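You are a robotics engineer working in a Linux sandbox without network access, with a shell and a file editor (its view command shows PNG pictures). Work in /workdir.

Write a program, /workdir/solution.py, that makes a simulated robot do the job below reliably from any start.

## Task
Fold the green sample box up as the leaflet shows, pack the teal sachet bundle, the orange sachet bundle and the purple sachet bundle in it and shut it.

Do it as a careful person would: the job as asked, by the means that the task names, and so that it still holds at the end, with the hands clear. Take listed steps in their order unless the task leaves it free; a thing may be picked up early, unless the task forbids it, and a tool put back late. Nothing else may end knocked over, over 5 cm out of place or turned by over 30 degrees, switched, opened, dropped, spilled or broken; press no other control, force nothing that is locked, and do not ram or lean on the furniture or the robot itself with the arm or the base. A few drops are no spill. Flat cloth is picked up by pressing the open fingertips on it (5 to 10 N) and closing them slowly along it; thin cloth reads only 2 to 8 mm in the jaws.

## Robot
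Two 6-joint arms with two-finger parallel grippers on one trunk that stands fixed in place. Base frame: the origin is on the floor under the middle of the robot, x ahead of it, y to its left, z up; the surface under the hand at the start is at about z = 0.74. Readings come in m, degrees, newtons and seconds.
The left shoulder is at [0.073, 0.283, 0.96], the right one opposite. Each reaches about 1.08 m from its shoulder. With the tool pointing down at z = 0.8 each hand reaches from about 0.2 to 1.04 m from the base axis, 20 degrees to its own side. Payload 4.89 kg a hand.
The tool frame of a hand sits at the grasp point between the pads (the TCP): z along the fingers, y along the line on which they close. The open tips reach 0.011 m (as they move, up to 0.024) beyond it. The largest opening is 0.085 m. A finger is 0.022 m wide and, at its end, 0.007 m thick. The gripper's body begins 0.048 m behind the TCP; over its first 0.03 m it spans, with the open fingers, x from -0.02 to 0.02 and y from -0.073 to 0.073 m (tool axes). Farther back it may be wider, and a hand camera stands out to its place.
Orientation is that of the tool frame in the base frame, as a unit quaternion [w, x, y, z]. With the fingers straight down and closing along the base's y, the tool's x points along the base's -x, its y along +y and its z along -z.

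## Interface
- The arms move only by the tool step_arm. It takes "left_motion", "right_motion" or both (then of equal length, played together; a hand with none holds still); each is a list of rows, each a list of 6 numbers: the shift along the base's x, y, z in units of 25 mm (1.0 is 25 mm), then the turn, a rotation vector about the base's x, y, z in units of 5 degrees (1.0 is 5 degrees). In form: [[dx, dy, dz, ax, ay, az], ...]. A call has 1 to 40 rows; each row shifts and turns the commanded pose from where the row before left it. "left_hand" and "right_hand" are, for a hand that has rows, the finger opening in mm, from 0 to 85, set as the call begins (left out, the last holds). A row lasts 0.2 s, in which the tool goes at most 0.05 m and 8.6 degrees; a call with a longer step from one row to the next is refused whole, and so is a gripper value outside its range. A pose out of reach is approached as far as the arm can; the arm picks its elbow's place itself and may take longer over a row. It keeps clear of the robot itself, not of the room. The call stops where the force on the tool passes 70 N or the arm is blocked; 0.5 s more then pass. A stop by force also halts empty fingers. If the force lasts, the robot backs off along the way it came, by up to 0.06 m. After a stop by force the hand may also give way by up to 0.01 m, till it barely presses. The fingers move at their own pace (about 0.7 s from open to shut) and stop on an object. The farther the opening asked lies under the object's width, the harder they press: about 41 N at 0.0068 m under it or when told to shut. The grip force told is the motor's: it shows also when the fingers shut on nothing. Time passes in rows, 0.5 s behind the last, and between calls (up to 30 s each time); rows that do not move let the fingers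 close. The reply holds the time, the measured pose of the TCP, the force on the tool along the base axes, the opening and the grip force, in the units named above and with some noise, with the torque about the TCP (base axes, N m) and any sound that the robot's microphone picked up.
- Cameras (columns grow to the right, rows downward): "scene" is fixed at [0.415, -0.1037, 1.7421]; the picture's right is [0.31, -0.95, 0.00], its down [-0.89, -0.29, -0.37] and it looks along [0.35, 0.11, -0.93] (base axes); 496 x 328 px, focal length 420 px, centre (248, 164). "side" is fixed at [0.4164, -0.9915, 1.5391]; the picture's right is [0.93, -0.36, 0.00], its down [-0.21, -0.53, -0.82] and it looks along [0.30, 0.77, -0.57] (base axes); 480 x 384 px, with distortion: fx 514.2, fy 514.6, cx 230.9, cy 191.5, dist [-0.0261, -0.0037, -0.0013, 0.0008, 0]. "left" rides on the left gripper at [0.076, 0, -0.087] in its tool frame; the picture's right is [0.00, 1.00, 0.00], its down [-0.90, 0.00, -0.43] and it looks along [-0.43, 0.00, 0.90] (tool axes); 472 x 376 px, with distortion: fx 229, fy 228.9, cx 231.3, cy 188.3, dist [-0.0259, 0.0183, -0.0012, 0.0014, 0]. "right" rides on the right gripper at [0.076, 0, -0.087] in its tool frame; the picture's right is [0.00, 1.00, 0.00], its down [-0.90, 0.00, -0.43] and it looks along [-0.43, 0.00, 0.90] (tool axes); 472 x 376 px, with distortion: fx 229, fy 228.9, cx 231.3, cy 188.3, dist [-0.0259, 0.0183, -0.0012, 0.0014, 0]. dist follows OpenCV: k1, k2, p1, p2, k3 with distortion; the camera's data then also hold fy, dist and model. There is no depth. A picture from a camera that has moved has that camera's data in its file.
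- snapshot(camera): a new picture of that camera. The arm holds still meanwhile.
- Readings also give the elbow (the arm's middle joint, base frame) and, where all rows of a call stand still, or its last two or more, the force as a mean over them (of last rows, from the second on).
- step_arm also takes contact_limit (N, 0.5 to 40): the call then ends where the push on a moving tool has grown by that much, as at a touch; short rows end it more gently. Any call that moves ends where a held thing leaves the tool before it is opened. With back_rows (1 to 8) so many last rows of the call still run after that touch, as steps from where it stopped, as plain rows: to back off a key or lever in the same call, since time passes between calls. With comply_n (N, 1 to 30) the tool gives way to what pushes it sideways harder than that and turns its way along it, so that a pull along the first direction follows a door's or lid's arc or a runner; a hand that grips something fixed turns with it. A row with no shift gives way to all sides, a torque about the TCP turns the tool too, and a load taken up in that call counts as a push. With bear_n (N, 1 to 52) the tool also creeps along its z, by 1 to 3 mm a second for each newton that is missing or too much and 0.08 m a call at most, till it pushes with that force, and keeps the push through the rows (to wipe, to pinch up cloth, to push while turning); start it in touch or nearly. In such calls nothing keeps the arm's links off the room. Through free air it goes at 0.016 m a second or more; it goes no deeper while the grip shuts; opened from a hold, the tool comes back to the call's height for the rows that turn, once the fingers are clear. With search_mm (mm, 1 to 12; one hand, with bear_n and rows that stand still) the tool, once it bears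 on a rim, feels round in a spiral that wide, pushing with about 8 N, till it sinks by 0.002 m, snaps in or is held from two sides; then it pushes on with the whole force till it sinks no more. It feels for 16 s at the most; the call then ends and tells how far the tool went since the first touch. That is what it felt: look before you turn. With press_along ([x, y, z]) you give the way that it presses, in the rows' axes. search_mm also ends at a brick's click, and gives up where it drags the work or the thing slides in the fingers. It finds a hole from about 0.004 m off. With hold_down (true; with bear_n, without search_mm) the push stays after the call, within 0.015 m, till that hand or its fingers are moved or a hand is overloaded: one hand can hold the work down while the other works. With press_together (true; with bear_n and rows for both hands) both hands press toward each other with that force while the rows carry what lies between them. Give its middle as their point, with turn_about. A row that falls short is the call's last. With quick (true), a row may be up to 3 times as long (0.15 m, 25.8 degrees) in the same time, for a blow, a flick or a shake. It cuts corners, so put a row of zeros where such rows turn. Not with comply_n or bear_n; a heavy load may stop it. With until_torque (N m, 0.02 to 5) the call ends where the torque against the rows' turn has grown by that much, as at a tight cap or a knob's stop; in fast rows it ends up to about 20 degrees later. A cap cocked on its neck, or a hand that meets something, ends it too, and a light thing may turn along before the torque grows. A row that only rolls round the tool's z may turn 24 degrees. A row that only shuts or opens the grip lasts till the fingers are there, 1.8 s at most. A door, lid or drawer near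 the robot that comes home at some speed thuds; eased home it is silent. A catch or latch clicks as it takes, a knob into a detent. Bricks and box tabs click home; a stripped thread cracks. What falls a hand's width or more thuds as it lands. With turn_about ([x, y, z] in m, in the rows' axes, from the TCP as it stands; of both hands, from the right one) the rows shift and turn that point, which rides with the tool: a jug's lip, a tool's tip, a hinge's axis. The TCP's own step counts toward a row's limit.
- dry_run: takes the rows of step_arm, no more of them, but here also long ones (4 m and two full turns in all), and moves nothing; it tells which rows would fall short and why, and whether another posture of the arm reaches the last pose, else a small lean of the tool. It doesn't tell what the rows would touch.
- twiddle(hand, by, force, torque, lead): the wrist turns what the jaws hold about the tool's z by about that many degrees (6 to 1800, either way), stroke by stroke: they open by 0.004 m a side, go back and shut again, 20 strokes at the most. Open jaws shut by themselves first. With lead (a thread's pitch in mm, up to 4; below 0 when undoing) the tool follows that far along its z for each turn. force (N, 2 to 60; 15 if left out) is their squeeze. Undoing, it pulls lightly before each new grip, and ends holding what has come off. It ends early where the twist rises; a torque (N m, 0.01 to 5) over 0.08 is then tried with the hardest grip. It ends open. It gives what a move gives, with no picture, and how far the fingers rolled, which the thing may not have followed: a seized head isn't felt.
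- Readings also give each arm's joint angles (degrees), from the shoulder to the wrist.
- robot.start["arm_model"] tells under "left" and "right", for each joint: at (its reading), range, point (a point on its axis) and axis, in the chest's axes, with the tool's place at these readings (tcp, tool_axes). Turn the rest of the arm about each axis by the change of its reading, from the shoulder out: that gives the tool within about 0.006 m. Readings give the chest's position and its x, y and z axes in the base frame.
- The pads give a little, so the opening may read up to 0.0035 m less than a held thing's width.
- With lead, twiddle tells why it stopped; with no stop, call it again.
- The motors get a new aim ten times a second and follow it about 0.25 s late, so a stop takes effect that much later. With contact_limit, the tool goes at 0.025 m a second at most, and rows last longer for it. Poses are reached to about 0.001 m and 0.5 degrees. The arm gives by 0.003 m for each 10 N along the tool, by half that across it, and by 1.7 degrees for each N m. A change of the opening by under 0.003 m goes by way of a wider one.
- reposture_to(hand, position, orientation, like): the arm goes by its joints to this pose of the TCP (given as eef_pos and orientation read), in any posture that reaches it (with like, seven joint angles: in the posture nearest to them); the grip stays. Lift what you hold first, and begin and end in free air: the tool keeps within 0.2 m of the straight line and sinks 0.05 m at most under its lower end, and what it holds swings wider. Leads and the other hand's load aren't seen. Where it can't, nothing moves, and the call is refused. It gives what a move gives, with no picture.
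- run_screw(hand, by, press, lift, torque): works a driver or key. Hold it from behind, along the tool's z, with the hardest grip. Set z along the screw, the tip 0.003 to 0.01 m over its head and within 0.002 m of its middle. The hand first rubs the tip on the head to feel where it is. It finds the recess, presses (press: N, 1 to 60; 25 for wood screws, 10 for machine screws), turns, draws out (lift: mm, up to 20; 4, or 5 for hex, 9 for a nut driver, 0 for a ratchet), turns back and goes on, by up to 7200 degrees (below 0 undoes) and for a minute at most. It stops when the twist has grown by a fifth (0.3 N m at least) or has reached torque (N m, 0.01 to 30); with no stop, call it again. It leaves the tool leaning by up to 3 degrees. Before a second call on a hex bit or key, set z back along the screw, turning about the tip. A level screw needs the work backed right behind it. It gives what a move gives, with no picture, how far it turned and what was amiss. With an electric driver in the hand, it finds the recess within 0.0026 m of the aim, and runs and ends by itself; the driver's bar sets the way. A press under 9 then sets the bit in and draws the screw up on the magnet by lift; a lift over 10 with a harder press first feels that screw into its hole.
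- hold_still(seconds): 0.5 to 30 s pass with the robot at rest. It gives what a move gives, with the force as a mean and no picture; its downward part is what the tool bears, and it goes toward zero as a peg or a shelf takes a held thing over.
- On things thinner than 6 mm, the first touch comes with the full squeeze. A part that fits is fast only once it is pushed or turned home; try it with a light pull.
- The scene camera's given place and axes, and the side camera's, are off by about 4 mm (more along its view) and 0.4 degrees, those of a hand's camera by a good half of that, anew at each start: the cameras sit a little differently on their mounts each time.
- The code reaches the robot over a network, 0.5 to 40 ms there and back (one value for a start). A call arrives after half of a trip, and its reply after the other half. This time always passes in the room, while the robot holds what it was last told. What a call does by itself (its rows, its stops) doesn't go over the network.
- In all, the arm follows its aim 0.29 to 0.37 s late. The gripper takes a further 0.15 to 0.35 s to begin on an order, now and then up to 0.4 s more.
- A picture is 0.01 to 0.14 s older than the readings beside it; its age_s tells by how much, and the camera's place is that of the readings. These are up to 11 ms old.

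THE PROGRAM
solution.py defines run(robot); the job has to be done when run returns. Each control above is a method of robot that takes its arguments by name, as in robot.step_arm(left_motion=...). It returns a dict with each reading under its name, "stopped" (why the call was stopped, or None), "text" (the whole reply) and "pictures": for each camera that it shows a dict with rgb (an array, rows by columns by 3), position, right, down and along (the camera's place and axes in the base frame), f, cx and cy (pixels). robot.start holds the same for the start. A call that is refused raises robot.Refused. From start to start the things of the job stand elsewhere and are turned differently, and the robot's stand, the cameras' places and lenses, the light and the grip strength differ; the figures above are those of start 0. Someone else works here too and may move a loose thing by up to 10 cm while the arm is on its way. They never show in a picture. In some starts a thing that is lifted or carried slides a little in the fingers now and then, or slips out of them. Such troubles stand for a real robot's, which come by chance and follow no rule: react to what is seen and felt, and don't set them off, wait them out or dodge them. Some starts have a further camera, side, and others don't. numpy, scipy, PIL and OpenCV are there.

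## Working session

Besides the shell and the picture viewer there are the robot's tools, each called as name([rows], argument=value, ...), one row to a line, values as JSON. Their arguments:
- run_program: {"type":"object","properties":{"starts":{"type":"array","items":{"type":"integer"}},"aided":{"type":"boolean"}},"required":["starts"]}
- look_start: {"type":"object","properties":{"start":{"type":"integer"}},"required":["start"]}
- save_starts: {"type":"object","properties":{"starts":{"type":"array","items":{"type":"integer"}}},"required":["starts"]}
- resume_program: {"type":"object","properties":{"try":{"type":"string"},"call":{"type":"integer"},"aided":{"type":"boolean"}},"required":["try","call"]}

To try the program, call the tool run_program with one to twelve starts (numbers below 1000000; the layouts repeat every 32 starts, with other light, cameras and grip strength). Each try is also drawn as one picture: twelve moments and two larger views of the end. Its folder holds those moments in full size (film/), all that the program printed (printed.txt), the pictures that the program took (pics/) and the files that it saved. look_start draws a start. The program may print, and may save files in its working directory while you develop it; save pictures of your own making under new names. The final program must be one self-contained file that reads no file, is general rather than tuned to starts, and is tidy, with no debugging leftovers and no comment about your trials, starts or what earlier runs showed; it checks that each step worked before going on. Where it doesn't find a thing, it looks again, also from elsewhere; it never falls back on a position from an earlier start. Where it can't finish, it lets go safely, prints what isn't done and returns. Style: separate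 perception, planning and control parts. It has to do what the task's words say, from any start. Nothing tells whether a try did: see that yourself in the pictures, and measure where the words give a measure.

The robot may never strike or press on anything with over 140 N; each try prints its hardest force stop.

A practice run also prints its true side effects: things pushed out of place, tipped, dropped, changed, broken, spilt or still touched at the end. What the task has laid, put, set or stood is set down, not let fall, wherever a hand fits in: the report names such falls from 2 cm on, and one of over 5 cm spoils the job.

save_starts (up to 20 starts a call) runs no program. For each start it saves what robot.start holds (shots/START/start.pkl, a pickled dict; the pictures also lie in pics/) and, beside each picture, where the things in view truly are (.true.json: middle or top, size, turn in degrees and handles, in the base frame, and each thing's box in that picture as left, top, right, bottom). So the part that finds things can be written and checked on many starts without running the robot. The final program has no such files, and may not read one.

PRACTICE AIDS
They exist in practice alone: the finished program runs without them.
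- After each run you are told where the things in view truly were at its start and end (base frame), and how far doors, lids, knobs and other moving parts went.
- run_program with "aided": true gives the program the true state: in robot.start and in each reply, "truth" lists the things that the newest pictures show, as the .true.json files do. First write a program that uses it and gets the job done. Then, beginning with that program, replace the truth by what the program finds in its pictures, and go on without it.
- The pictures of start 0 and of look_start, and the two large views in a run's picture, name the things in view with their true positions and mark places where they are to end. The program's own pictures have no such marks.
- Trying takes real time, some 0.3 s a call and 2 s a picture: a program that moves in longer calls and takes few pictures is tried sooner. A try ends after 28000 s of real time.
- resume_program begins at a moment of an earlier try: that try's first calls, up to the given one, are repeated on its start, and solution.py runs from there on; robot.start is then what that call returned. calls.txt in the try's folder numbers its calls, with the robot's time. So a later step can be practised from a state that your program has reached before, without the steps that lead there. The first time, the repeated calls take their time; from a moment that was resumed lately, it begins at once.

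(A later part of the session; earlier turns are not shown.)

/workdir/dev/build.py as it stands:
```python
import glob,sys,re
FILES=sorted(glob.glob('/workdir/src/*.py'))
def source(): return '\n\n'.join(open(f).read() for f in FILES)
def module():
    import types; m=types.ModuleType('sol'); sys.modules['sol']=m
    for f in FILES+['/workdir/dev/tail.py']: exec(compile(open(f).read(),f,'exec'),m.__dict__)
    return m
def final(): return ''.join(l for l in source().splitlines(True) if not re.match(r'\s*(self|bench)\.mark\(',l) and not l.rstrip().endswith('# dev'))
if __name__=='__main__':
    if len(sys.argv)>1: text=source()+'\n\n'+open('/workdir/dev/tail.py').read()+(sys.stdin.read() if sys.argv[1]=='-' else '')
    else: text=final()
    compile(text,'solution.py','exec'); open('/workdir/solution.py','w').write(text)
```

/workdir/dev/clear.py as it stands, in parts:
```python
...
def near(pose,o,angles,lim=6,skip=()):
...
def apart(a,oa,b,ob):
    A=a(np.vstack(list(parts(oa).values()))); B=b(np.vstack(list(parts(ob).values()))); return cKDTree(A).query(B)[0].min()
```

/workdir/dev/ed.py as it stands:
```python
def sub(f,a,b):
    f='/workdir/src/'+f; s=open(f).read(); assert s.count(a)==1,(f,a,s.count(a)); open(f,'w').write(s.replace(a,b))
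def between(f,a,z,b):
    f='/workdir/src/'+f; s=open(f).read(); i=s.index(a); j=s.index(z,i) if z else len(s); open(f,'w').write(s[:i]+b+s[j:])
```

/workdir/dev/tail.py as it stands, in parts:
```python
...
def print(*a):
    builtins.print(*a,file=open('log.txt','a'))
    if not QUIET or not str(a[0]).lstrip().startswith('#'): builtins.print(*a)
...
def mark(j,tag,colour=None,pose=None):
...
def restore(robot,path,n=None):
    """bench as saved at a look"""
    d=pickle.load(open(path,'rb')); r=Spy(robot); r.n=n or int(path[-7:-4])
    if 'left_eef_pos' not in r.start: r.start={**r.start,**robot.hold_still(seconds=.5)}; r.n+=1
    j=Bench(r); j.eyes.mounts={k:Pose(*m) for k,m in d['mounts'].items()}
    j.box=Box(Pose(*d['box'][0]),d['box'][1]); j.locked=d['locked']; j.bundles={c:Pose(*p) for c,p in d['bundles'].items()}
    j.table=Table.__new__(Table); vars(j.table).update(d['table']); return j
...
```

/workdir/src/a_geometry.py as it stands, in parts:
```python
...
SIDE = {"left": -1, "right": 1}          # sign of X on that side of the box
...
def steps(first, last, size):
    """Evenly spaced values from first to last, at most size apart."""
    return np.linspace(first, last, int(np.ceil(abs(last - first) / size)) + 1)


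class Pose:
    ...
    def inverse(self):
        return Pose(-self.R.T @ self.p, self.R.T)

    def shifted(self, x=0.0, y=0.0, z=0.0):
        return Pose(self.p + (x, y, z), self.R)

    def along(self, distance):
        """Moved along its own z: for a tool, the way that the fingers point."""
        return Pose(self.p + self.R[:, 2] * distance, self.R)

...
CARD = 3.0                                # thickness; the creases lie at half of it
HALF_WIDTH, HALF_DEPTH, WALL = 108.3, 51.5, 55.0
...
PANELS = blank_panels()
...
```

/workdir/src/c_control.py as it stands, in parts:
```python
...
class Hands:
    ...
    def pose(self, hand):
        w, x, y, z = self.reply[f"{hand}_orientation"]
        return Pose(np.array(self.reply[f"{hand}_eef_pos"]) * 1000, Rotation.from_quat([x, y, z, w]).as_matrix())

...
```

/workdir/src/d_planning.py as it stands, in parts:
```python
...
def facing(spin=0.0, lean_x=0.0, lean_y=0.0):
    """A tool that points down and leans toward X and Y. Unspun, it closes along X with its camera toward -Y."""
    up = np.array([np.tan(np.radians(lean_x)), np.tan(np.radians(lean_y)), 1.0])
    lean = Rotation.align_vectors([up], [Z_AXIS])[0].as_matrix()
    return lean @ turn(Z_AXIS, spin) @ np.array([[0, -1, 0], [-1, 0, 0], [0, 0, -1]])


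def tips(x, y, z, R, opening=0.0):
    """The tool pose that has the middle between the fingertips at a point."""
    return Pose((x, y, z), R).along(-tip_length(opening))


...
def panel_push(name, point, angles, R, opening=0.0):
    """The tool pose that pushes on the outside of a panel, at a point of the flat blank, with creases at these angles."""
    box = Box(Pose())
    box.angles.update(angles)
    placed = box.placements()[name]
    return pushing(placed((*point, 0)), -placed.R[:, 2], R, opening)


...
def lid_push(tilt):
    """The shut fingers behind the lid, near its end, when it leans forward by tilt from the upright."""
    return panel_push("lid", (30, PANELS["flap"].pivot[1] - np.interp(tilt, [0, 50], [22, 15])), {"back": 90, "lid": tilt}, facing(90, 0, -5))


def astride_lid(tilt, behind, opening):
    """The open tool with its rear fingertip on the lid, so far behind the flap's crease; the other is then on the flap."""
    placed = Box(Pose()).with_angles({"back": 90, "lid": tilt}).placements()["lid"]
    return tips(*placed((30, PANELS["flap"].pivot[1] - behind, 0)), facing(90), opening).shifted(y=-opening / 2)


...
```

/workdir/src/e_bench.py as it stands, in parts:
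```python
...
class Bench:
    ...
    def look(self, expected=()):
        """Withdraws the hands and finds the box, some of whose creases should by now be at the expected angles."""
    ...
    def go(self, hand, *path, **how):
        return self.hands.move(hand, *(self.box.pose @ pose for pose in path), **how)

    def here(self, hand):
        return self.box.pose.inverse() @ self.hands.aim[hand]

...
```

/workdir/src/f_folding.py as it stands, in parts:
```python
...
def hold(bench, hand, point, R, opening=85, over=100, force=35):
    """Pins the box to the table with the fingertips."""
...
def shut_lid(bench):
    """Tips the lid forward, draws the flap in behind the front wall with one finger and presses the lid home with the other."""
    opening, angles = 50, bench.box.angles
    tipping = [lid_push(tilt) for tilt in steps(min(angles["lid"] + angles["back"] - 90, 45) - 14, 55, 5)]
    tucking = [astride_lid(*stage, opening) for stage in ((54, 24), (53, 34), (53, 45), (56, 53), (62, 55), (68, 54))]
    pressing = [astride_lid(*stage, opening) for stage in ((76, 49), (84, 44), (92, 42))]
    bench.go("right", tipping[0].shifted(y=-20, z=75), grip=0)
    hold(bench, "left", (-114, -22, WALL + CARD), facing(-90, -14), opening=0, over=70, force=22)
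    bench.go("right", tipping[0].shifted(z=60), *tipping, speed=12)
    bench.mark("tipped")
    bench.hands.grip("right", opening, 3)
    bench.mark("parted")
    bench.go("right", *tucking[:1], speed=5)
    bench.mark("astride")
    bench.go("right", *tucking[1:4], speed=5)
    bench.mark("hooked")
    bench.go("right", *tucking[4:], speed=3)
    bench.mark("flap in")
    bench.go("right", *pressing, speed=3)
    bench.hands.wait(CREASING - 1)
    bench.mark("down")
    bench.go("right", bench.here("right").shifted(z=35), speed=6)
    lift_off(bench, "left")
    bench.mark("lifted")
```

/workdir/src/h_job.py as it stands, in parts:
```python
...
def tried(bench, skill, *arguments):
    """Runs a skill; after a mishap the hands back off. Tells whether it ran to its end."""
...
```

View /workdir/start0/pics/000_scene.png

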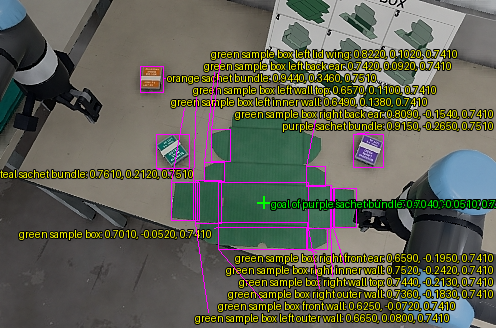

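```bash
cd /workdir/dev; cat > t7.py <<'E'
from clear import *
base=dict(front=90,back=90)
for s in SIDE: base.update({f'{s} outer':90,f'{s} top':90,f'{s} inner':90,f'{s} front ear':89,f'{s} back ear':89,f'{s} wing':85})
def lp(tilt,lean,d): return panel_push("lid", (30, PANELS["flap"].pivot[1] - d), {"back": 90, "lid": tilt}, facing(90, 0, lean))
for tilt in (-22,-15,-8,0,10,20,30,40,50,55):
  for lean,d in ((-5,22),(8,22),(15,22),(25,22),(15,15),(8,12)):
    A={**base,'flap':55,'lid':max(tilt,0),'back':min(90,90+max(tilt,-8))}
    print(tilt,lean,d,lp(tilt,lean,d).p,near(lp(tilt,lean,d),0,A))
for lean in (-14,-19,-25):
  for y in (-22,-32):
    H=tips(-114,y,58,facing(-90,lean))
    for tilt in (-8,0,10,20,30,40,50,60,75,90):
        A={**base,'flap':55 if tilt<50 else 100,'lid':max(tilt,0),'back':min(90,90+max(tilt,-8))}
        print('hold',lean,y,tilt,near(H,0,A,skip=('left top','left outer','left inner','left front ear')))
E
python3 t7.py
```

```text
-22 -5 22 [ 30.   88.9 146.7] pad/lid 2 pad/flap 2 link/lid 1 link/flap -1 knuckle/flap -1
-22 8 22 [ 30.   93.4 145.5] 
-22 15 22 [ 30.   95.7 144.4] 
-22 25 22 [ 30.   98.7 142.4] 
-22 15 15 [ 30.   98.3 150.9] 
-22 8 12 [ 30.   97.1 154.8] 
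-15 -5 22 [ 30.   80.1 150.4] pad/lid -1 pad/flap -1 link/flap -1 knuckle/flap -1 palm/flap 5
-15 8 22 [ 30.   84.6 149.1] pad/lid -1 pad/flap 0 link/flap 3 knuckle/flap 6
-15 15 22 [ 30.   86.9 148.1] pad/lid -0 pad/flap 3 link/flap 6
-15 25 22 [ 30.   89.9 146. ] pad/lid 1
-15 15 15 [ 30.   88.7 154.8] pad/lid 1 pad/flap 3
-15 8 12 [ 30.   87.2 158.8] pad/lid -0 pad/flap 1
-8 -5 22 [ 30.   71.  152.9] pad/lid -1 pad/flap -1 link/flap -1 knuckle/flap -1
-8 8 22 [ 30.   75.5 151.7] pad/lid -1 pad/flap -1 link/flap -1 knuckle/flap 1
-8 15 22 [ 30.   77.8 150.6] pad/lid -1 pad/flap -1 link/flap 2
-8 25 22 [ 30.   80.7 148.6] pad/lid -1 pad/flap -1 link/flap 5
-8 15 15 [ 30.   78.7 157.5] pad/lid -1 pad/flap -1
-8 8 12 [ 30.   76.9 161.6] pad/lid -1 pad/flap -1
0 -5 22 [ 30.   60.2 154.5] pad/lid -1 pad/flap -1 link/flap 0 knuckle/flap 2
0 8 22 [ 30.   64.7 153.2] pad/lid -1 pad/flap 1
0 15 22 [ 30.   67.  152.1] pad/lid -1 pad/flap 4
0 25 22 [ 30.   70.  150.1] pad/lid 1
0 15 15 [ 30.   67.  159.1] pad/lid -1 pad/flap 2
0 8 12 [ 30.   64.7 163.2] pad/lid -1 pad/flap -0
10 -5 22 [ 30.   46.7 154.2] pad/lid -1 pad/flap -0 link/flap 6
10 8 22 [ 30.   51.2 153. ] pad/lid -0 pad/flap 5
10 15 22 [ 30.   53.4 151.9] pad/lid 1
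10 25 22 [ 30.   56.4 149.9] pad/lid 3
10 15 15 [ 30.   52.2 158.8] pad/lid 1 pad/flap 4
10 8 12 [ 30.   49.4 162.8] pad/lid -0 pad/flap 2
20 -5 22 [ 30.   33.4 151.7] pad/lid -1 pad/flap 4
20 8 22 [ 30.   37.9 150.4] pad/lid 2
20 15 22 [ 30.   40.1 149.3] pad/lid 3
20 25 22 [ 30.   43.1 147.3] pad/lid 5
20 15 15 [ 30.   37.7 155.9] pad/lid 3
20 8 12 [ 30.   34.4 159.8] pad/lid 2 pad/flap 3
30 -5 22 [ 30.   20.7 146.8] pad/lid 1
30 8 22 [ 30.   25.2 145.6] pad/lid 3
30 15 22 [ 30.   27.5 144.5] pad/lid 5
30 25 22 [ 30.   30.4 142.5] 
30 15 15 [ 30.   24.  150.5] pad/lid 5
30 8 12 [ 30.   20.2 154.2] pad/lid 3 pad/flap 5
40 -5 22 [ 30.    9.1 139.8] pad/lid 3
40 8 22 [ 30.   13.6 138.6] pad/lid 5
40 15 22 [ 30.   15.8 137.5] 
40 25 22 [ 30.   18.8 135.5] 
40 15 15 [ 30.   11.3 142.9] 
40 8 12 [ 30.    7.1 146.3] pad/lid 5
50 -5 22 [ 30.   -1.2 131. ] pad/lid 5
50 8 22 [ 30.    3.3 129.7] 
50 15 22 [ 30.    5.6 128.6] 
50 25 22 [ 30.    8.4 126.7] 
50 15 15 [ 30.    0.2 133.1] 
50 8 12 [ 30.   -4.3 136.1] 
55 -5 22 [ 30.   -5.7 125.9] pad/lid 6
55 8 22 [ 30.   -1.2 124.6] 
55 15 22 [ 30.    1.1 123.6] 
55 25 22 [ 30.    3.5 121.8] 
55 15 15 [ 30.   -4.7 127.6] 
55 8 12 [ 30.   -9.4 130.4] 
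hold -14 -22 -8 
hold -14 -22 0 
hold -14 -22 10 plug/flap -1
hold -14 -22 20 
hold -14 -22 30 pad/lw 4
hold -14 -22 40 pad/lw 4
hold -14 -22 50 pad/lw 4
hold -14 -22 60 pad/lw 5
hold -14 -22 75 
hold -14 -22 90 
hold -14 -32 -8 
hold -14 -32 0 
hold -14 -32 10 plug/flap 3
hold -14 -32 20 plug/flap 5
hold -14 -32 30 
hold -14 -32 40 pad/lw 4
hold -14 -32 50 pad/lw 4
hold -14 -32 60 pad/lw 5
hold -14 -32 75 
hold -14 -32 90 
hold -19 -22 -8 
hold -19 -22 0 
hold -19 -22 10 plug/flap 4
hold -19 -22 20 
hold -19 -22 30 pad/lw 5
hold -19 -22 40 pad/lw 5
hold -19 -22 50 pad/lw 5
hold -19 -22 60 
hold -19 -22 75 
hold -19 -22 90 
hold -19 -32 -8 
hold -19 -32 0 
hold -19 -32 10 
hold -19 -32 20 
hold -19 -32 30 
hold -19 -32 40 pad/lw 5
hold -19 -32 50 pad/lw 5
hold -19 -32 60 
hold -19 -32 75 
hold -19 -32 90 
hold -25 -22 -8 
hold -25 -22 0 
hold -25 -22 10 
hold -25 -22 20 
hold -25 -22 30 
hold -25 -22 40 
hold -25 -22 50 
hold -25 -22 60 
hold -25 -22 75 
hold -25 -22 90 
hold -25 -32 -8 
hold -25 -32 0 
hold -25 -32 10 
hold -25 -32 20 
hold -25 -32 30 
hold -25 -32 40 
hold -25 -32 50 
hold -25 -32 60 
hold -25 -32 75 
hold -25 -32 90 
```

```bash
cd /workdir/dev; python3 - <<'E'
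from ed import *
sub('d_planning.py','''    return panel_push("lid", (30, PANELS["flap"].pivot[1] - np.interp(tilt, [0, 50], [22, 15])), {"back": 90, "lid": tilt}, facing(90, 0, -5))''',
'''    behind, lean = np.interp(tilt, [0, 50], [22, 15]), np.interp(tilt, [0, 45], [16, -5])
    return panel_push("lid", (30, PANELS["flap"].pivot[1] - behind), {"back": 90, "lid": tilt}, facing(90, 0, lean))''')
sub('f_folding.py','(-114, -22, WALL + CARD), facing(-90, -14), opening=0, over=70, force=22)','(-115, -20, WALL + CARD), facing(-90, -22), opening=36, over=70, force=32)')
E
cat > t7.py <<'E'
from clear import *
base=dict(front=90,back=90)
for s in SIDE: base.update({f'{s} outer':90,f'{s} top':90,f'{s} inner':90,f'{s} front ear':89,f'{s} back ear':89,f'{s} wing':85})
H=tips(-115,-20,56,facing(-90,-22),36)
for tilt in (-8,0,10,20,30,40,50,60,75,90):
    A={**base,'flap':55 if tilt<50 else 100,'lid':max(tilt,0),'back':min(90,90+max(tilt,-8))}
    print('hold',tilt,near(H,36,A,skip=('left top','left outer','left inner','left front ear','left back ear')),apart(H,36,lid_push(tilt),0))
A={**base,'flap':55,'lid':0,'back':82}
for z in (0,30,60): print(near(lid_push(-22).shifted(z=z),0,A,lim=12))
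print(near(lid_push(-22).shifted(y=-20,z=75),0,A,lim=22))
for st in ((54, 24), (53, 34), (53, 45), (56, 53), (62, 55), (68, 54),(76, 49), (84, 44), (92, 42)):
    p=astride_lid(*st,50); print(st,p.p,apart(H,36,p,50),near(p,50,{**base,'lid':st[0],'flap':110}))
E
python3 t7.py; cd ..; grep -n "" runs/047_start22/calls.txt | sed -n '326,332p'; grep -n LOOK runs/047_start24/log.txt | tail -3;  grep -n LOOK runs/047_start7/log.txt | tail -3; grep -n LOOK runs/047_start5/log.txt | tail -3; grep -n LOOK runs/047_start2/log.txt | tail -3
```

```text
hold -8  119.94600020803028
hold 0  113.97039085559106
hold 10  103.80435732409701
hold 20  96.17183307519223
hold 30  92.01205546538456
hold 40  89.22828069473618
hold 50  85.90726807209104
hold 60  81.19752213374998
hold 75  77.17194803156855
hold 90  75.86698834833697
pad/lid 9 link/lid 11 link/flap 11



(54, 24) [ 30.  -33.8 122.9] 81.70838484330677 
(53, 34) [ 30.  -25.  117.9] 80.00549180169698 
(53, 45) [ 30.  -16.2 111.3] 77.99091560025771 
(56, 53) [ 30.  -11.3 104.5] 76.72091757044197 pad/lid 4 pad/flap -0
(62, 55) [ 30.  -12.2  99.5] 76.03455458981531 pad/lid 1 pad/flap -1
(68, 54) [ 30.  -15.2  95.7] 75.7019946964219 pad/lid -1 pad/flap -1
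(76, 49) [ 30.  -22.2  90.9] 75.65580315942724 pad/lid 2 pad/flap 2
(84, 44) [ 30.  -28.6  84.5] 75.8987769196133 
(92, 42) [ 30.  -31.1  76.7] 76.24423788798184 
326:326 650.7 s snapshot
327:327 650.7 s snapshot
328:328 650.8 s snapshot
329:329 655.5 s step_arm
330:330 655.5 s snapshot
331:331 661.7 s step_arm
332:332 663.1 s step_arm
104:#398 836S LOOK [659.6 -27.6] -89.7 err[ 0.4 -1. ] 0.5 ov0.67 front=91/89? back=83/83? lw=84/83 rw=88/83 cpu97
108:#420 875S LOOK [663.8 -28.9] -89.9 err[-1.  -2.1] 0.1 ov0.67 front=88/90? back=82/83? flap=58/57 lw=86/83 rw=89/83 cpu108
116:#434 913S LOOK [679.2 -27.7] -89.8 err[-0.7 -0.5] 0.0 ov0.80 front=87/91? back=89/90? lid=122/54 flap=90/-34 lw=88/88 rw=91/88 cpu112
84:#302 629S LOOK [645.2 -46.8] -87.5 err[ 1.1 -1.3] 0.2 ov0.67 front=90/89? back=83/84? lw=86/84 rw=87/85 cpu69
88:#324 672S LOOK [646.  -48.3] -87.9 err[-0.3 -0.4] 0.3 ov0.67 front=90/89? back=82/82? flap=70/58 lw=85/84 rw=89/85 cpu80
95:#337 706S LOOK [674.1 -52.7] -87.3 err[-0.8  0.6] 0.3 ov0.88 front=90/89? back=92/91? lid=53/54 flap=-7/-6 lw=85/88 rw=90/88 cpu86
84:#309 629S LOOK [647.9 -42.3] -92.5 err[-0.3  0.4] 0.1 ov0.69 front=86/86? back=86/86? lw=88/88 rw=88/87 cpu74
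88:#327 661S LOOK [648.4 -42.5] -92.8 err[-0.5  0.6] 0.1 ov0.65 front=86/86? back=82/83? flap=55/57 lw=88/88 rw=88/87 cpu78
95:#340 690S LOOK [606.4 -68.7] -93.5 err[-0.7  0.5] 0.3 ov0.84 front=86/85? back=92/91? lid=8/10 flap=84/85 lw=88/88 rw=88/86 cpu83
91:#341 696S LOOK [699.7 -16.4] -91.2 err[ 1.  -1.3] -0.2 ov0.72 front=90/89? back=82/83? lw=85/84 rw=88/85 cpu74
95:#359 728S LOOK [697.6 -16.6] -91.0 err[ 0.7 -0.9] 0.2 ov0.65 front=90/90? back=82/82? flap=54/56 lw=85/84 rw=89/85 cpu77
103:#373 757S LOOK [640.9 -37. ] -91.2 err[-0.3 -0.9] 0.2 ov0.81 front=91/90? back=91/91? lid=5/6 flap=55/59 lw=83/84 rw=89/84 cpu83
```

```bash
cd /workdir; python3 dev/build.py - <<'E'
def run(robot):
    j=restore(robot,'/workdir/runs/047_start22/state_328.pkl'); j.look()
    j.shoot=('tipped','astride','hooked','flap','down'); j.cams=('scene','side') if 'side' in robot.start['pictures'] else ('scene',)
    j.cams=('scene',)
    tried(j,shut_lid); j.look({"lid": 90, "flap": 90})
E
```

```text
(no output)
```

resume_program(try="047_start22", call=328, aided=true)

```text
start 22: the program ran to its end; ended at 700 s after 37 calls; force stops 0; side effects: trial on the floor; trial on the floor; trial on the floor; picture: runs/048_start22/film.png
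truly, at the start (base frame, m): green sample box middle [0.752, -0.021, 0.741], turned -67.0 degrees; teal sachet bundle middle [0.996, 0.259, 0.751], turned 124.0 degrees; green sample box inside top [0.756, -0.02, 0.743], turned -67.0 degrees; orange sachet bundle middle [0.826, 0.293, 0.751], turned -156.0 degrees; purple sachet bundle middle [0.91, -0.363, 0.751], turned 117.0 degrees; green sample box left inner wall middle [0.675, 0.16, 0.741], turned to 0.0 degrees (shut 90.0, open 0.0); green sample box left wall top middle [0.686, 0.132, 0.741], turned to 0.0 degrees (shut 90.0, open 0.0); green sample box left front ear middle [0.631, 0.065, 0.741], turned to -0.0 degrees (shut 90.0, open 0.0); green sample box left outer wall middle [0.698, 0.104, 0.741], turned to -0.0 degrees (shut 90.0, open 0.0); green sample box left back ear middle [0.773, 0.126, 0.741], turned to 0.0 degrees (shut 90.0, open 0.0); green sample box right front ear middle [0.731, -0.169, 0.741], turned to -0.0 degrees (shut 90.0, open 0.0); green sample box right inner wall middle [0.829, -0.202, 0.741], turned to 0.0 degrees (shut 90.0, open 0.0); green sample box right wall top middle [0.818, -0.175, 0.741], turned to 0.0 degrees (shut 90.0, open 0.0); green sample box right outer wall middle [0.805, -0.146, 0.741], turned to -0.0 degrees (shut 90.0, open 0.0); green sample box left lid wing middle [0.85, 0.148, 0.741], turned to 0.0 degrees (shut 90.0, open 0.0); green sample box front wall middle [0.679, -0.052, 0.741], turned to 0.0 degrees (shut 90.0, open 0.0)
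truly, at the end (base frame, m): green sample box middle [0.43, -0.05, 0.152], turned -81.0 degrees; teal sachet bundle middle [0.479, 0.017, 0.037], turned -171.0 degrees; green sample box inside top [0.427, -0.05, 0.149], turned -81.0 degrees; orange sachet bundle middle [0.536, -0.101, 0.014], turned 9.0 degrees; purple sachet bundle middle [0.517, -0.047, 0.014], turned 10.0 degrees
truly, parts that move: green sample box left inner wall turns from 90 (shut) to 0 (open) degrees: 0 at the start, 0 to 109.1 on the way, 94.8 at the end; green sample box left wall top turns from 90 (shut) to 0 (open) degrees: 0 at the start, -1 to 99.1 on the way, 84.4 at the end; green sample box left front ear turns from 90 (shut) to 0 (open) degrees: -0 at the start, -3.2 to 148.6 on the way, 89.5 at the end; green sample box left outer wall turns from 90 (shut) to 0 (open) degrees: -0 at the start, -0.1 to 90.4 on the way, 89.5 at the end; green sample box left back ear turns from 90 (shut) to 0 (open) degrees: 0 at the start, -74.5 to 144.4 on the way, 89.5 at the end; green sample box right front ear turns from 90 (shut) to 0 (open) degrees: -0 at the start, -3.2 to 152.7 on the way, 89.5 at the end; green sample box right inner wall turns from 90 (shut) to 0 (open) degrees: 0 at the start, 0 to 110.4 on the way, 95.6 at the end; green sample box right wall top turns from 90 (shut) to 0 (open) degrees: 0 at the start, 0 to 98.9 on the way, 85 at the end
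#332 647S LOOK [703.5 -29.3] -89.8 err[-0.6  1.2] 0.1 ov0.85 front=93/0? back=82/0? flap=56/57 lw=84/85 rw=82/79 cpu3
   #339 STOP stopped in row 22 (left hand): the held thing left the tool; the commanded pose is now the
#340 664s tipped d[ 12.6 -46.5  -0.5] yaw-18 t0 back=91 lid=22 flap=60 lw=85 rw=79 FL [-0.  -0.9  0.7] FR [ 0.2 -1.4  5.7] sp1
#342 667s parted d[ 10.5 -63.5   1.5] yaw-19 t6 back=91 lid=19 flap=60 lw=85 rw=79 FL [0.2 0.2 0.1] FR [-0.1  0.7  2.8] sp999
   #343 TEXT heard: thud, thud, thud
#343 669s astride d[  18.9 -269.5 -587.5] yaw9 t153  FL [1.2 0.1 1. ] FR [-0.2  0.9  0.4] sp201
#345 671s hooked d[  19.9 -273.5 -589.5] yaw9 t152  FL [ 0.5 -0.9  0.3] FR [-0.  -0.2  0.3] sp187
#347 672s flap in d[  19.9 -273.5 -589.5] yaw9 t152  FL [ 0.   0.2 -1.2] FR [ 0.6 -0.3 -0.9] sp188
#350 678s down d[  19.9 -273.5 -589.5] yaw9 t152  FL [ 0.  -0.2 -0. ] FR [-0.1  0.   0.1] sp193
#353 681s lifted d[  19.9 -273.5 -589.5] yaw9 t152  FL [ 0.1 -0.2  0. ] FR [ 0.2  0.8 -0.2] sp203
#365 700S LOOK [469.9  72. ] -80.3 err[113.6 -59.8] -0.7 ov0.69 front=94/91? back=88/91? lid=89/19? flap=90/60? lw=84/85? rw=82/79? cpu22
   !!!! NET []
```

View /workdir/runs/048_start22/film.png

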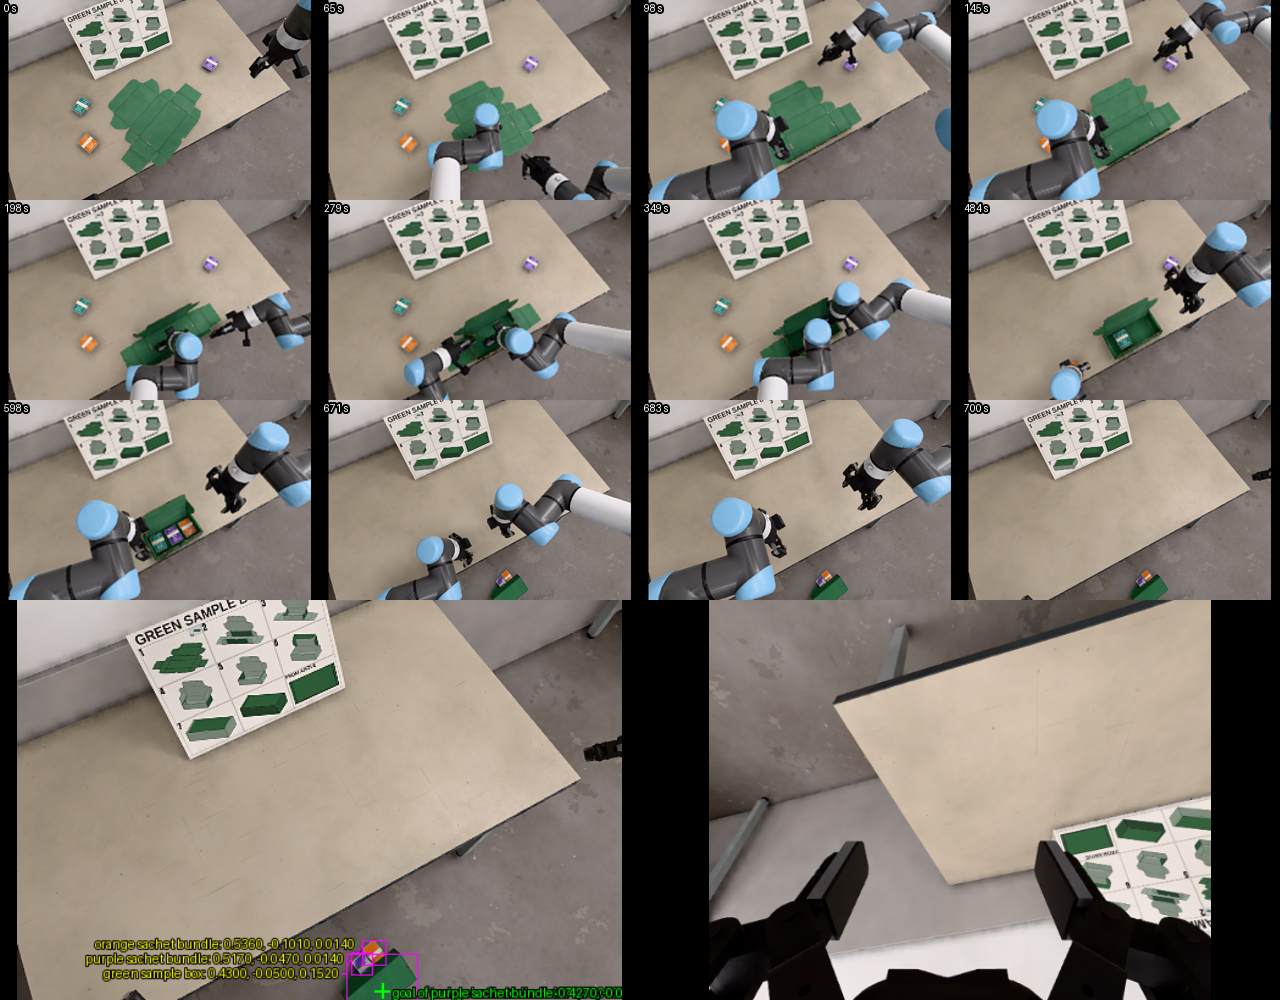

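```bash
cd /workdir; cat runs/048_start22/log.txt; tail -40 runs/048_start22/calls.txt; ls runs/048_start22/pics runs/048_start22/film | tail -60
```

```text
#332 647S LOOK [703.5 -29.3] -89.8 err[-0.6  1.2] 0.1 ov0.85 front=93/0? back=82/0? flap=56/57 lw=84/85 rw=82/79 cpu3
   #339 STOP stopped in row 22 (left hand): the held thing left the tool; the commanded pose is now the
#340 664s tipped d[ 12.6 -46.5  -0.5] yaw-18 t0 back=91 lid=22 flap=60 lw=85 rw=79 FL [-0.  -0.9  0.7] FR [ 0.2 -1.4  5.7] sp1
#342 667s parted d[ 10.5 -63.5   1.5] yaw-19 t6 back=91 lid=19 flap=60 lw=85 rw=79 FL [0.2 0.2 0.1] FR [-0.1  0.7  2.8] sp999
   #343 TEXT heard: thud, thud, thud
#343 669s astride d[  18.9 -269.5 -587.5] yaw9 t153  FL [1.2 0.1 1. ] FR [-0.2  0.9  0.4] sp201
#345 671s hooked d[  19.9 -273.5 -589.5] yaw9 t152  FL [ 0.5 -0.9  0.3] FR [-0.  -0.2  0.3] sp187
#347 672s flap in d[  19.9 -273.5 -589.5] yaw9 t152  FL [ 0.   0.2 -1.2] FR [ 0.6 -0.3 -0.9] sp188
#350 678s down d[  19.9 -273.5 -589.5] yaw9 t152  FL [ 0.  -0.2 -0. ] FR [-0.1  0.   0.1] sp193
#353 681s lifted d[  19.9 -273.5 -589.5] yaw9 t152  FL [ 0.1 -0.2  0. ] FR [ 0.2  0.8 -0.2] sp203
#365 700S LOOK [469.9  72. ] -80.3 err[113.6 -59.8] -0.7 ov0.69 front=94/91? back=88/91? lid=89/19? flap=90/60? lw=84/85? rw=82/79? cpu22
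   !!!! NET []
326 645.6 s snapshot
327 645.6 s snapshot
328 645.7 s snapshot
329 647.3 s step_arm
330 647.3 s snapshot
331 647.4 s snapshot
332 647.4 s snapshot
333 650.1 s step_arm
334 651.5 s step_arm
335 651.5 s snapshot
336 652.7 s step_arm
337 654.6 s step_arm
338 657.4 s step_arm
339 662.3 s step_arm
340 664.3 s step_arm
341 664.3 s snapshot
342 667.2 s step_arm
343 668.8 s step_arm
344 668.8 s snapshot
345 670.8 s step_arm
346 670.8 s snapshot
347 672.2 s step_arm
348 672.2 s snapshot
349 674.8 s step_arm
350 678.3 s hold_still
351 678.3 s snapshot
352 680.1 s step_arm
353 681.4 s step_arm
354 683.1 s step_arm
355 683.1 s snapshot
356 683.2 s snapshot
357 683.2 s snapshot
358 691.5 s step_arm
359 691.5 s snapshot
360 691.5 s snapshot
361 691.6 s snapshot
362 699.8 s step_arm
363 699.8 s snapshot
364 699.8 s snapshot
365 699.8 s snapshot
runs/048_start22/film:
00_0s.png
01_65s.png
02_98s.png
03_145s.png
04_198s.png
05_279s.png
06_349s.png
07_484s.png
08_598s.png
09_671s.png
10_683s.png
11_700s.png

runs/048_start22/pics:
370_right.json
370_right.png
372_scene.json
372_scene.png
373_left.json
373_left.png
374_right.json
374_right.png
377_scene.json
377_scene.png
383_scene.json
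383_scene.png
386_scene.json
386_scene.png
388_scene.json
388_scene.png
390_scene.json
390_scene.png
393_scene.json
393_scene.png
397_scene.json
397_scene.png
398_left.json
398_left.png
399_right.json
399_right.png
401_scene.json
401_scene.png
402_left.json
402_left.png
403_right.json
403_right.png
405_scene.json
405_scene.png
406_left.json
406_left.png
407_right.json
407_right.png
```

```bash
cd /workdir; python3 dev/build.py - <<'E'
def run(robot):
    j=restore(robot,'/workdir/runs/048_start22/state_332.pkl',328); j.look(); bench=j
    j.shoot=('held','t'); j.cams=('scene','left')
    tipping = [lid_push(tilt) for tilt in steps(-22, 55, 5)]
    bench.go("right", tipping[0].shifted(y=-20, z=75), grip=0)
    hold(bench, "left", (-115, -20, WALL + CARD), facing(-90, -22), opening=36, over=70, force=32)
    j.mark('held'); print(j.hands.reply['text'][:600]); print(j.here('left').along(23).p)
    bench.go("right", tipping[0].shifted(z=60), tipping[0], speed=12)
    j.mark('behind')
    for k in range(2,12,2):
        bench.go("right", *tipping[k-1:k+1], tipping[k],tipping[k], speed=12); j.mark(f't {k} {(j.box.pose.inverse()@j.hands.pose("left")).along(23).p}')
E
```

```text
(no output)
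```

resume_program(try="047_start22", call=328, aided=true)

```text
start 22: the program ran to its end; ended at 670 s after 28 calls; force stops 0; side effects: sample left side is still touched; sample left roll is still touched; sample lid is still touched; trial does not stay where it was left; picture: runs/049_start22/film.png
truly, at the start (base frame, m): green sample box middle [0.752, -0.021, 0.741], turned -67.0 degrees; teal sachet bundle middle [0.996, 0.259, 0.751], turned 124.0 degrees; green sample box inside top [0.756, -0.02, 0.743], turned -67.0 degrees; orange sachet bundle middle [0.826, 0.293, 0.751], turned -156.0 degrees; purple sachet bundle middle [0.91, -0.363, 0.751], turned 117.0 degrees; green sample box left inner wall middle [0.675, 0.16, 0.741], turned to 0.0 degrees (shut 90.0, open 0.0); green sample box left wall top middle [0.686, 0.132, 0.741], turned to 0.0 degrees (shut 90.0, open 0.0); green sample box left front ear middle [0.631, 0.065, 0.741], turned to -0.0 degrees (shut 90.0, open 0.0); green sample box left outer wall middle [0.698, 0.104, 0.741], turned to -0.0 degrees (shut 90.0, open 0.0); green sample box left back ear middle [0.773, 0.126, 0.741], turned to 0.0 degrees (shut 90.0, open 0.0); green sample box right front ear middle [0.731, -0.169, 0.741], turned to -0.0 degrees (shut 90.0, open 0.0); green sample box right inner wall middle [0.829, -0.202, 0.741], turned to 0.0 degrees (shut 90.0, open 0.0); green sample box right wall top middle [0.818, -0.175, 0.741], turned to 0.0 degrees (shut 90.0, open 0.0); green sample box right outer wall middle [0.805, -0.146, 0.741], turned to -0.0 degrees (shut 90.0, open 0.0); green sample box left lid wing middle [0.85, 0.148, 0.741], turned to 0.0 degrees (shut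 90.0, open 0.0); green sample box front wall middle [0.679, -0.052, 0.741], turned to 0.0 degrees (shut 90.0, open 0.0)
truly, at the end (base frame, m): green sample box middle [0.7, -0.031, 0.743], turned -93.0 degrees; teal sachet bundle middle [0.709, 0.034, 0.754], turned 173.0 degrees; green sample box inside top [0.704, -0.031, 0.744], turned -93.0 degrees; orange sachet bundle middle [0.698, -0.103, 0.756], turned 177.0 degrees; purple sachet bundle middle [0.702, -0.036, 0.755], turned 178.0 degrees; green sample box left wall top middle [0.705, 0.075, 0.797], turned to 84.5 degrees (shut 90.0, open 0.0); green sample box left lid wing middle [0.718, 0.069, 0.836], turned to 84.8 degrees (shut 90.0, open 0.0); green sample box tuck flap middle [0.69, -0.028, 0.895], turned to 57.4 degrees (shut 90.0, open 0.0); green sample box left outer wall middle [0.705, 0.078, 0.769], turned to 89.7 degrees (shut 90.0, open 0.0); green sample box lid middle [0.732, -0.031, 0.844], turned to 20.1 degrees (shut 90.0, open 0.0); green sample box right lid wing middle [0.709, -0.131, 0.839], turned to 79.4 degrees (shut 90.0, open 0.0); green sample box right wall top middle [0.695, -0.135, 0.8], turned to 83.6 degrees (shut 90.0, open 0.0); green sample box back wall middle [0.751, -0.033, 0.771], turned to 91.4 degrees (shut 90.0, open 0.0); green sample box front wall middle [0.649, -0.028, 0.77], turned to 91.4 degrees (shut 90.0, open 0.0); green sample box right inner wall middle [0.695, -0.132, 0.773], turned to 95.6 degrees (shut 90.0, open 0.0); green sample box right back ear middle [0.724, -0.137, 0.77], turned to 89.5 degrees (shut 90.0, open 0.0)
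truly, parts that move: green sample box left inner wall turns from 90 (shut) to 0 (open) degrees: 0 at the start, 0 to 96.4 on the way, 94.7 at the end; green sample box left wall top turns from 90 (shut) to 0 (open) degrees: 0 at the start, 0 to 84.5 on the way, 84.5 at the end; green sample box left front ear turns from 90 (shut) to 0 (open) degrees: -0 at the start, -0 to -0 on the way, -0 at the end; green sample box left outer wall turns from 90 (shut) to 0 (open) degrees: -0 at the start, -0 to 89.7 on the way, 89.7 at the end; green sample box left back ear turns from 90 (shut) to 0 (open) degrees: 0 at the start, 0 to 89.9 on the way, 89.5 at the end; green sample box right front ear turns from 90 (shut) to 0 (open) degrees: -0 at the start, -0 to -0 on the way, -0 at the end; green sample box right inner wall turns from 90 (shut) to 0 (open) degrees: 0 at the start, 0 to 95.6 on the way, 95.6 at the end; green sample box right wall top turns from 90 (shut) to 0 (open) degrees: 0 at the start, 0 to 83.6 on the way, 83.6 at the end
#332 647S LOOK [703.4 -29.6] -89.9 err[-0.9  1.3] 0.2 ov0.85 front=94/0? back=82/0? flap=55/57 lw=84/85 rw=82/79 cpu4
#338 660s held d[-0.6  1.6 -0.5] yaw-0 t0 front=91 back=83 flap=57 lw=85 rw=79 FL [-0.3 -4.9 26.2] FR [-0.1  0.2 -0.1] sp14
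time: 659.6
left_eef_pos: [0.6838, 0.0932, 0.8155]
left_orientation: [0.142, 0.691, 0.694, -0.142]
left_force: [-5.9, -1.5, 32.5]
left_mean force: [-4.92, 0.33, 26.17]
left_still pressing with: 32
left_moment: [-0.47, 0.41, -0.15]
left_opening: 0.0381
left_grasp_force: 7.2
left_joint angles: [8.7, 38.1, 0.0, 94.1, 135.8, 67.1, -80.3]
left_elbow: [0.3199, 0.3722, 1.2947]
right_eef_pos: [0.7784, -0.0591, 0.9596]
right_orientation: [0.098, 0.703, -0.698, -0.095]
right_force: [0.2, -0.3, 0.1]
right_mean force: [0.19, 0.11, -0.07]
right_moment: [-0.04, 0.01, -0.02]
right_opening: 0.0001
right_grasp
[-113.8  -19.4   54.4]
#341 662s behind d[-0.6  1.6 -0.5] yaw-0 t0 front=91 back=83 flap=57 lw=85 rw=79 FL [-0.3 -4.9 31.6] FR [-0.2 -0.5  0.3] sp1
#342 664s t 2 [-113.9  -19.1   54.4] d[-0.6  1.6  0.5] yaw-0 t0 front=91 back=83 flap=57 lw=85 rw=79 FL [-0.2 -5.3 31.7] FR [ 0.1  0.5 -0.2] sp22
#345 666s t 4 [-114.1  -19.    54.5] d[-0.6  1.6  0.5] yaw-0 t0 front=91 back=87 lid=4 flap=57 lw=85 rw=79 FL [-0.5 -5.3 31.9] FR [ 0.4  0.6 -0.4] sp32
#348 667s t 6 [-114.1  -19.    54.4] d[-0.6  1.6  0.5] yaw-0 t0 front=91 back=91 lid=6 flap=57 lw=85 rw=79 FL [-0.5 -5.  32. ] FR [-0.4  0.9 -0.1] sp48
#351 668s t 8 [-114.2  -19.4   54.6] d[-0.6 -0.4  0.5] yaw-1 t1 front=91 back=91 lid=13 flap=57 lw=85 rw=79 FL [-1.2 -4.5 31.6] FR [ 0.5  2.7 -0.5] sp79
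#354 670s t 10 [-114.3  -19.7   54.3] d[ 1.4 -3.4  1.5] yaw-3 t1 front=91 back=91 lid=20 flap=57 lw=85 rw=79 FL [-1.8 -5.1 31.4] FR [1.6 3.  0.2] sp111
```

```bash
cd /workdir; ls -la dev/src_old lib0.py exp.py; grep -n -A32 "def shut_lid\|def close_lid\|def tuck" dev/src_old/* lib0.py exp.py | cut -c1-220 | head -120; for d in runs/0[0-4]*; do if grep -qs "lid=9[01]\|lid=8[89]" $d/log.txt $d/printed.txt; then echo $d; fi; done
```

```text
-rw-r--r-- 1 agent agent 2939 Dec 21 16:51 exp.py
-rw-r--r-- 1 agent agent 2061 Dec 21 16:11 lib0.py

dev/src_old:
total 68
drwxr-xr-x 2 agent agent  4096 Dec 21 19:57 .
drwxr-xr-x 4 agent agent  4096 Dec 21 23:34 ..
-rw-r--r-- 1 agent agent  6437 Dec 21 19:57 a_geometry.py
-rw-r--r-- 1 agent agent 14857 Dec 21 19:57 b_perception.py
-rw-r--r-- 1 agent agent  5088 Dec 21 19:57 c_control.py
-rw-r--r-- 1 agent agent 12472 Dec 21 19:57 d_planning.py
-rw-r--r-- 1 agent agent 10897 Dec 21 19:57 e_job.py
dev/src_old/e_job.py:213:    def shut_lid(self, hand):
dev/src_old/e_job.py-214-        tilt, flap = self.box.angles["lid"] + self.box.angles["back"] - 90, self.box.angles["flap"]
dev/src_old/e_job.py-215-        path = [flap_press(hand, tilt + (28 - tilt) * t ** 2, flap + (118 - flap) * t, 50) for t in np.linspace(0, 1, 16)]
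dev/src_old/e_job.py-216-        self.go(hand, path[0].shifted(z=45), grip=50)
dev/src_old/e_job.py-217-        self.go(hand, path[0].shifted(z=10), *path, speed=7)
dev/src_old/e_job.py-218-        self.mark("leaning")
dev/src_old/e_job.py-219-        self.go(hand, *[wedge_grip(hand, 28)] * 3, grip=36, speed=4)
dev/src_old/e_job.py-220-        self.mark("wedged")
dev/src_old/e_job.py-221-        self.go(hand, *[wedge_grip(hand, angle) for angle in steps(28, 68, 3)])
dev/src_old/e_job.py-222-        self.mark("flap in")
dev/src_old/e_job.py-223-        self.go(hand, *[lid_press(hand, 68 + 9 * t, -37 + 47 * t) for t in np.linspace(0, 1, 9)])
dev/src_old/e_job.py-224-        self.mark("released")
dev/src_old/e_job.py-225-        self.go(hand, *[lid_press(hand, angle, 10) for angle in steps(77, 91, 2)], speed=3)
dev/src_old/e_job.py-226-        self.hands.wait(CREASING - 1)
dev/src_old/e_job.py-227-        self.mark("down")
dev/src_old/e_job.py-228-        self.go(hand, self.here(hand).shifted(z=35), speed=6)
dev/src_old/e_job.py-229-        self.mark("lifted")
runs/031_start22
runs/035_start22
runs/047_start24
runs/047_start7
runs/048_start22
```

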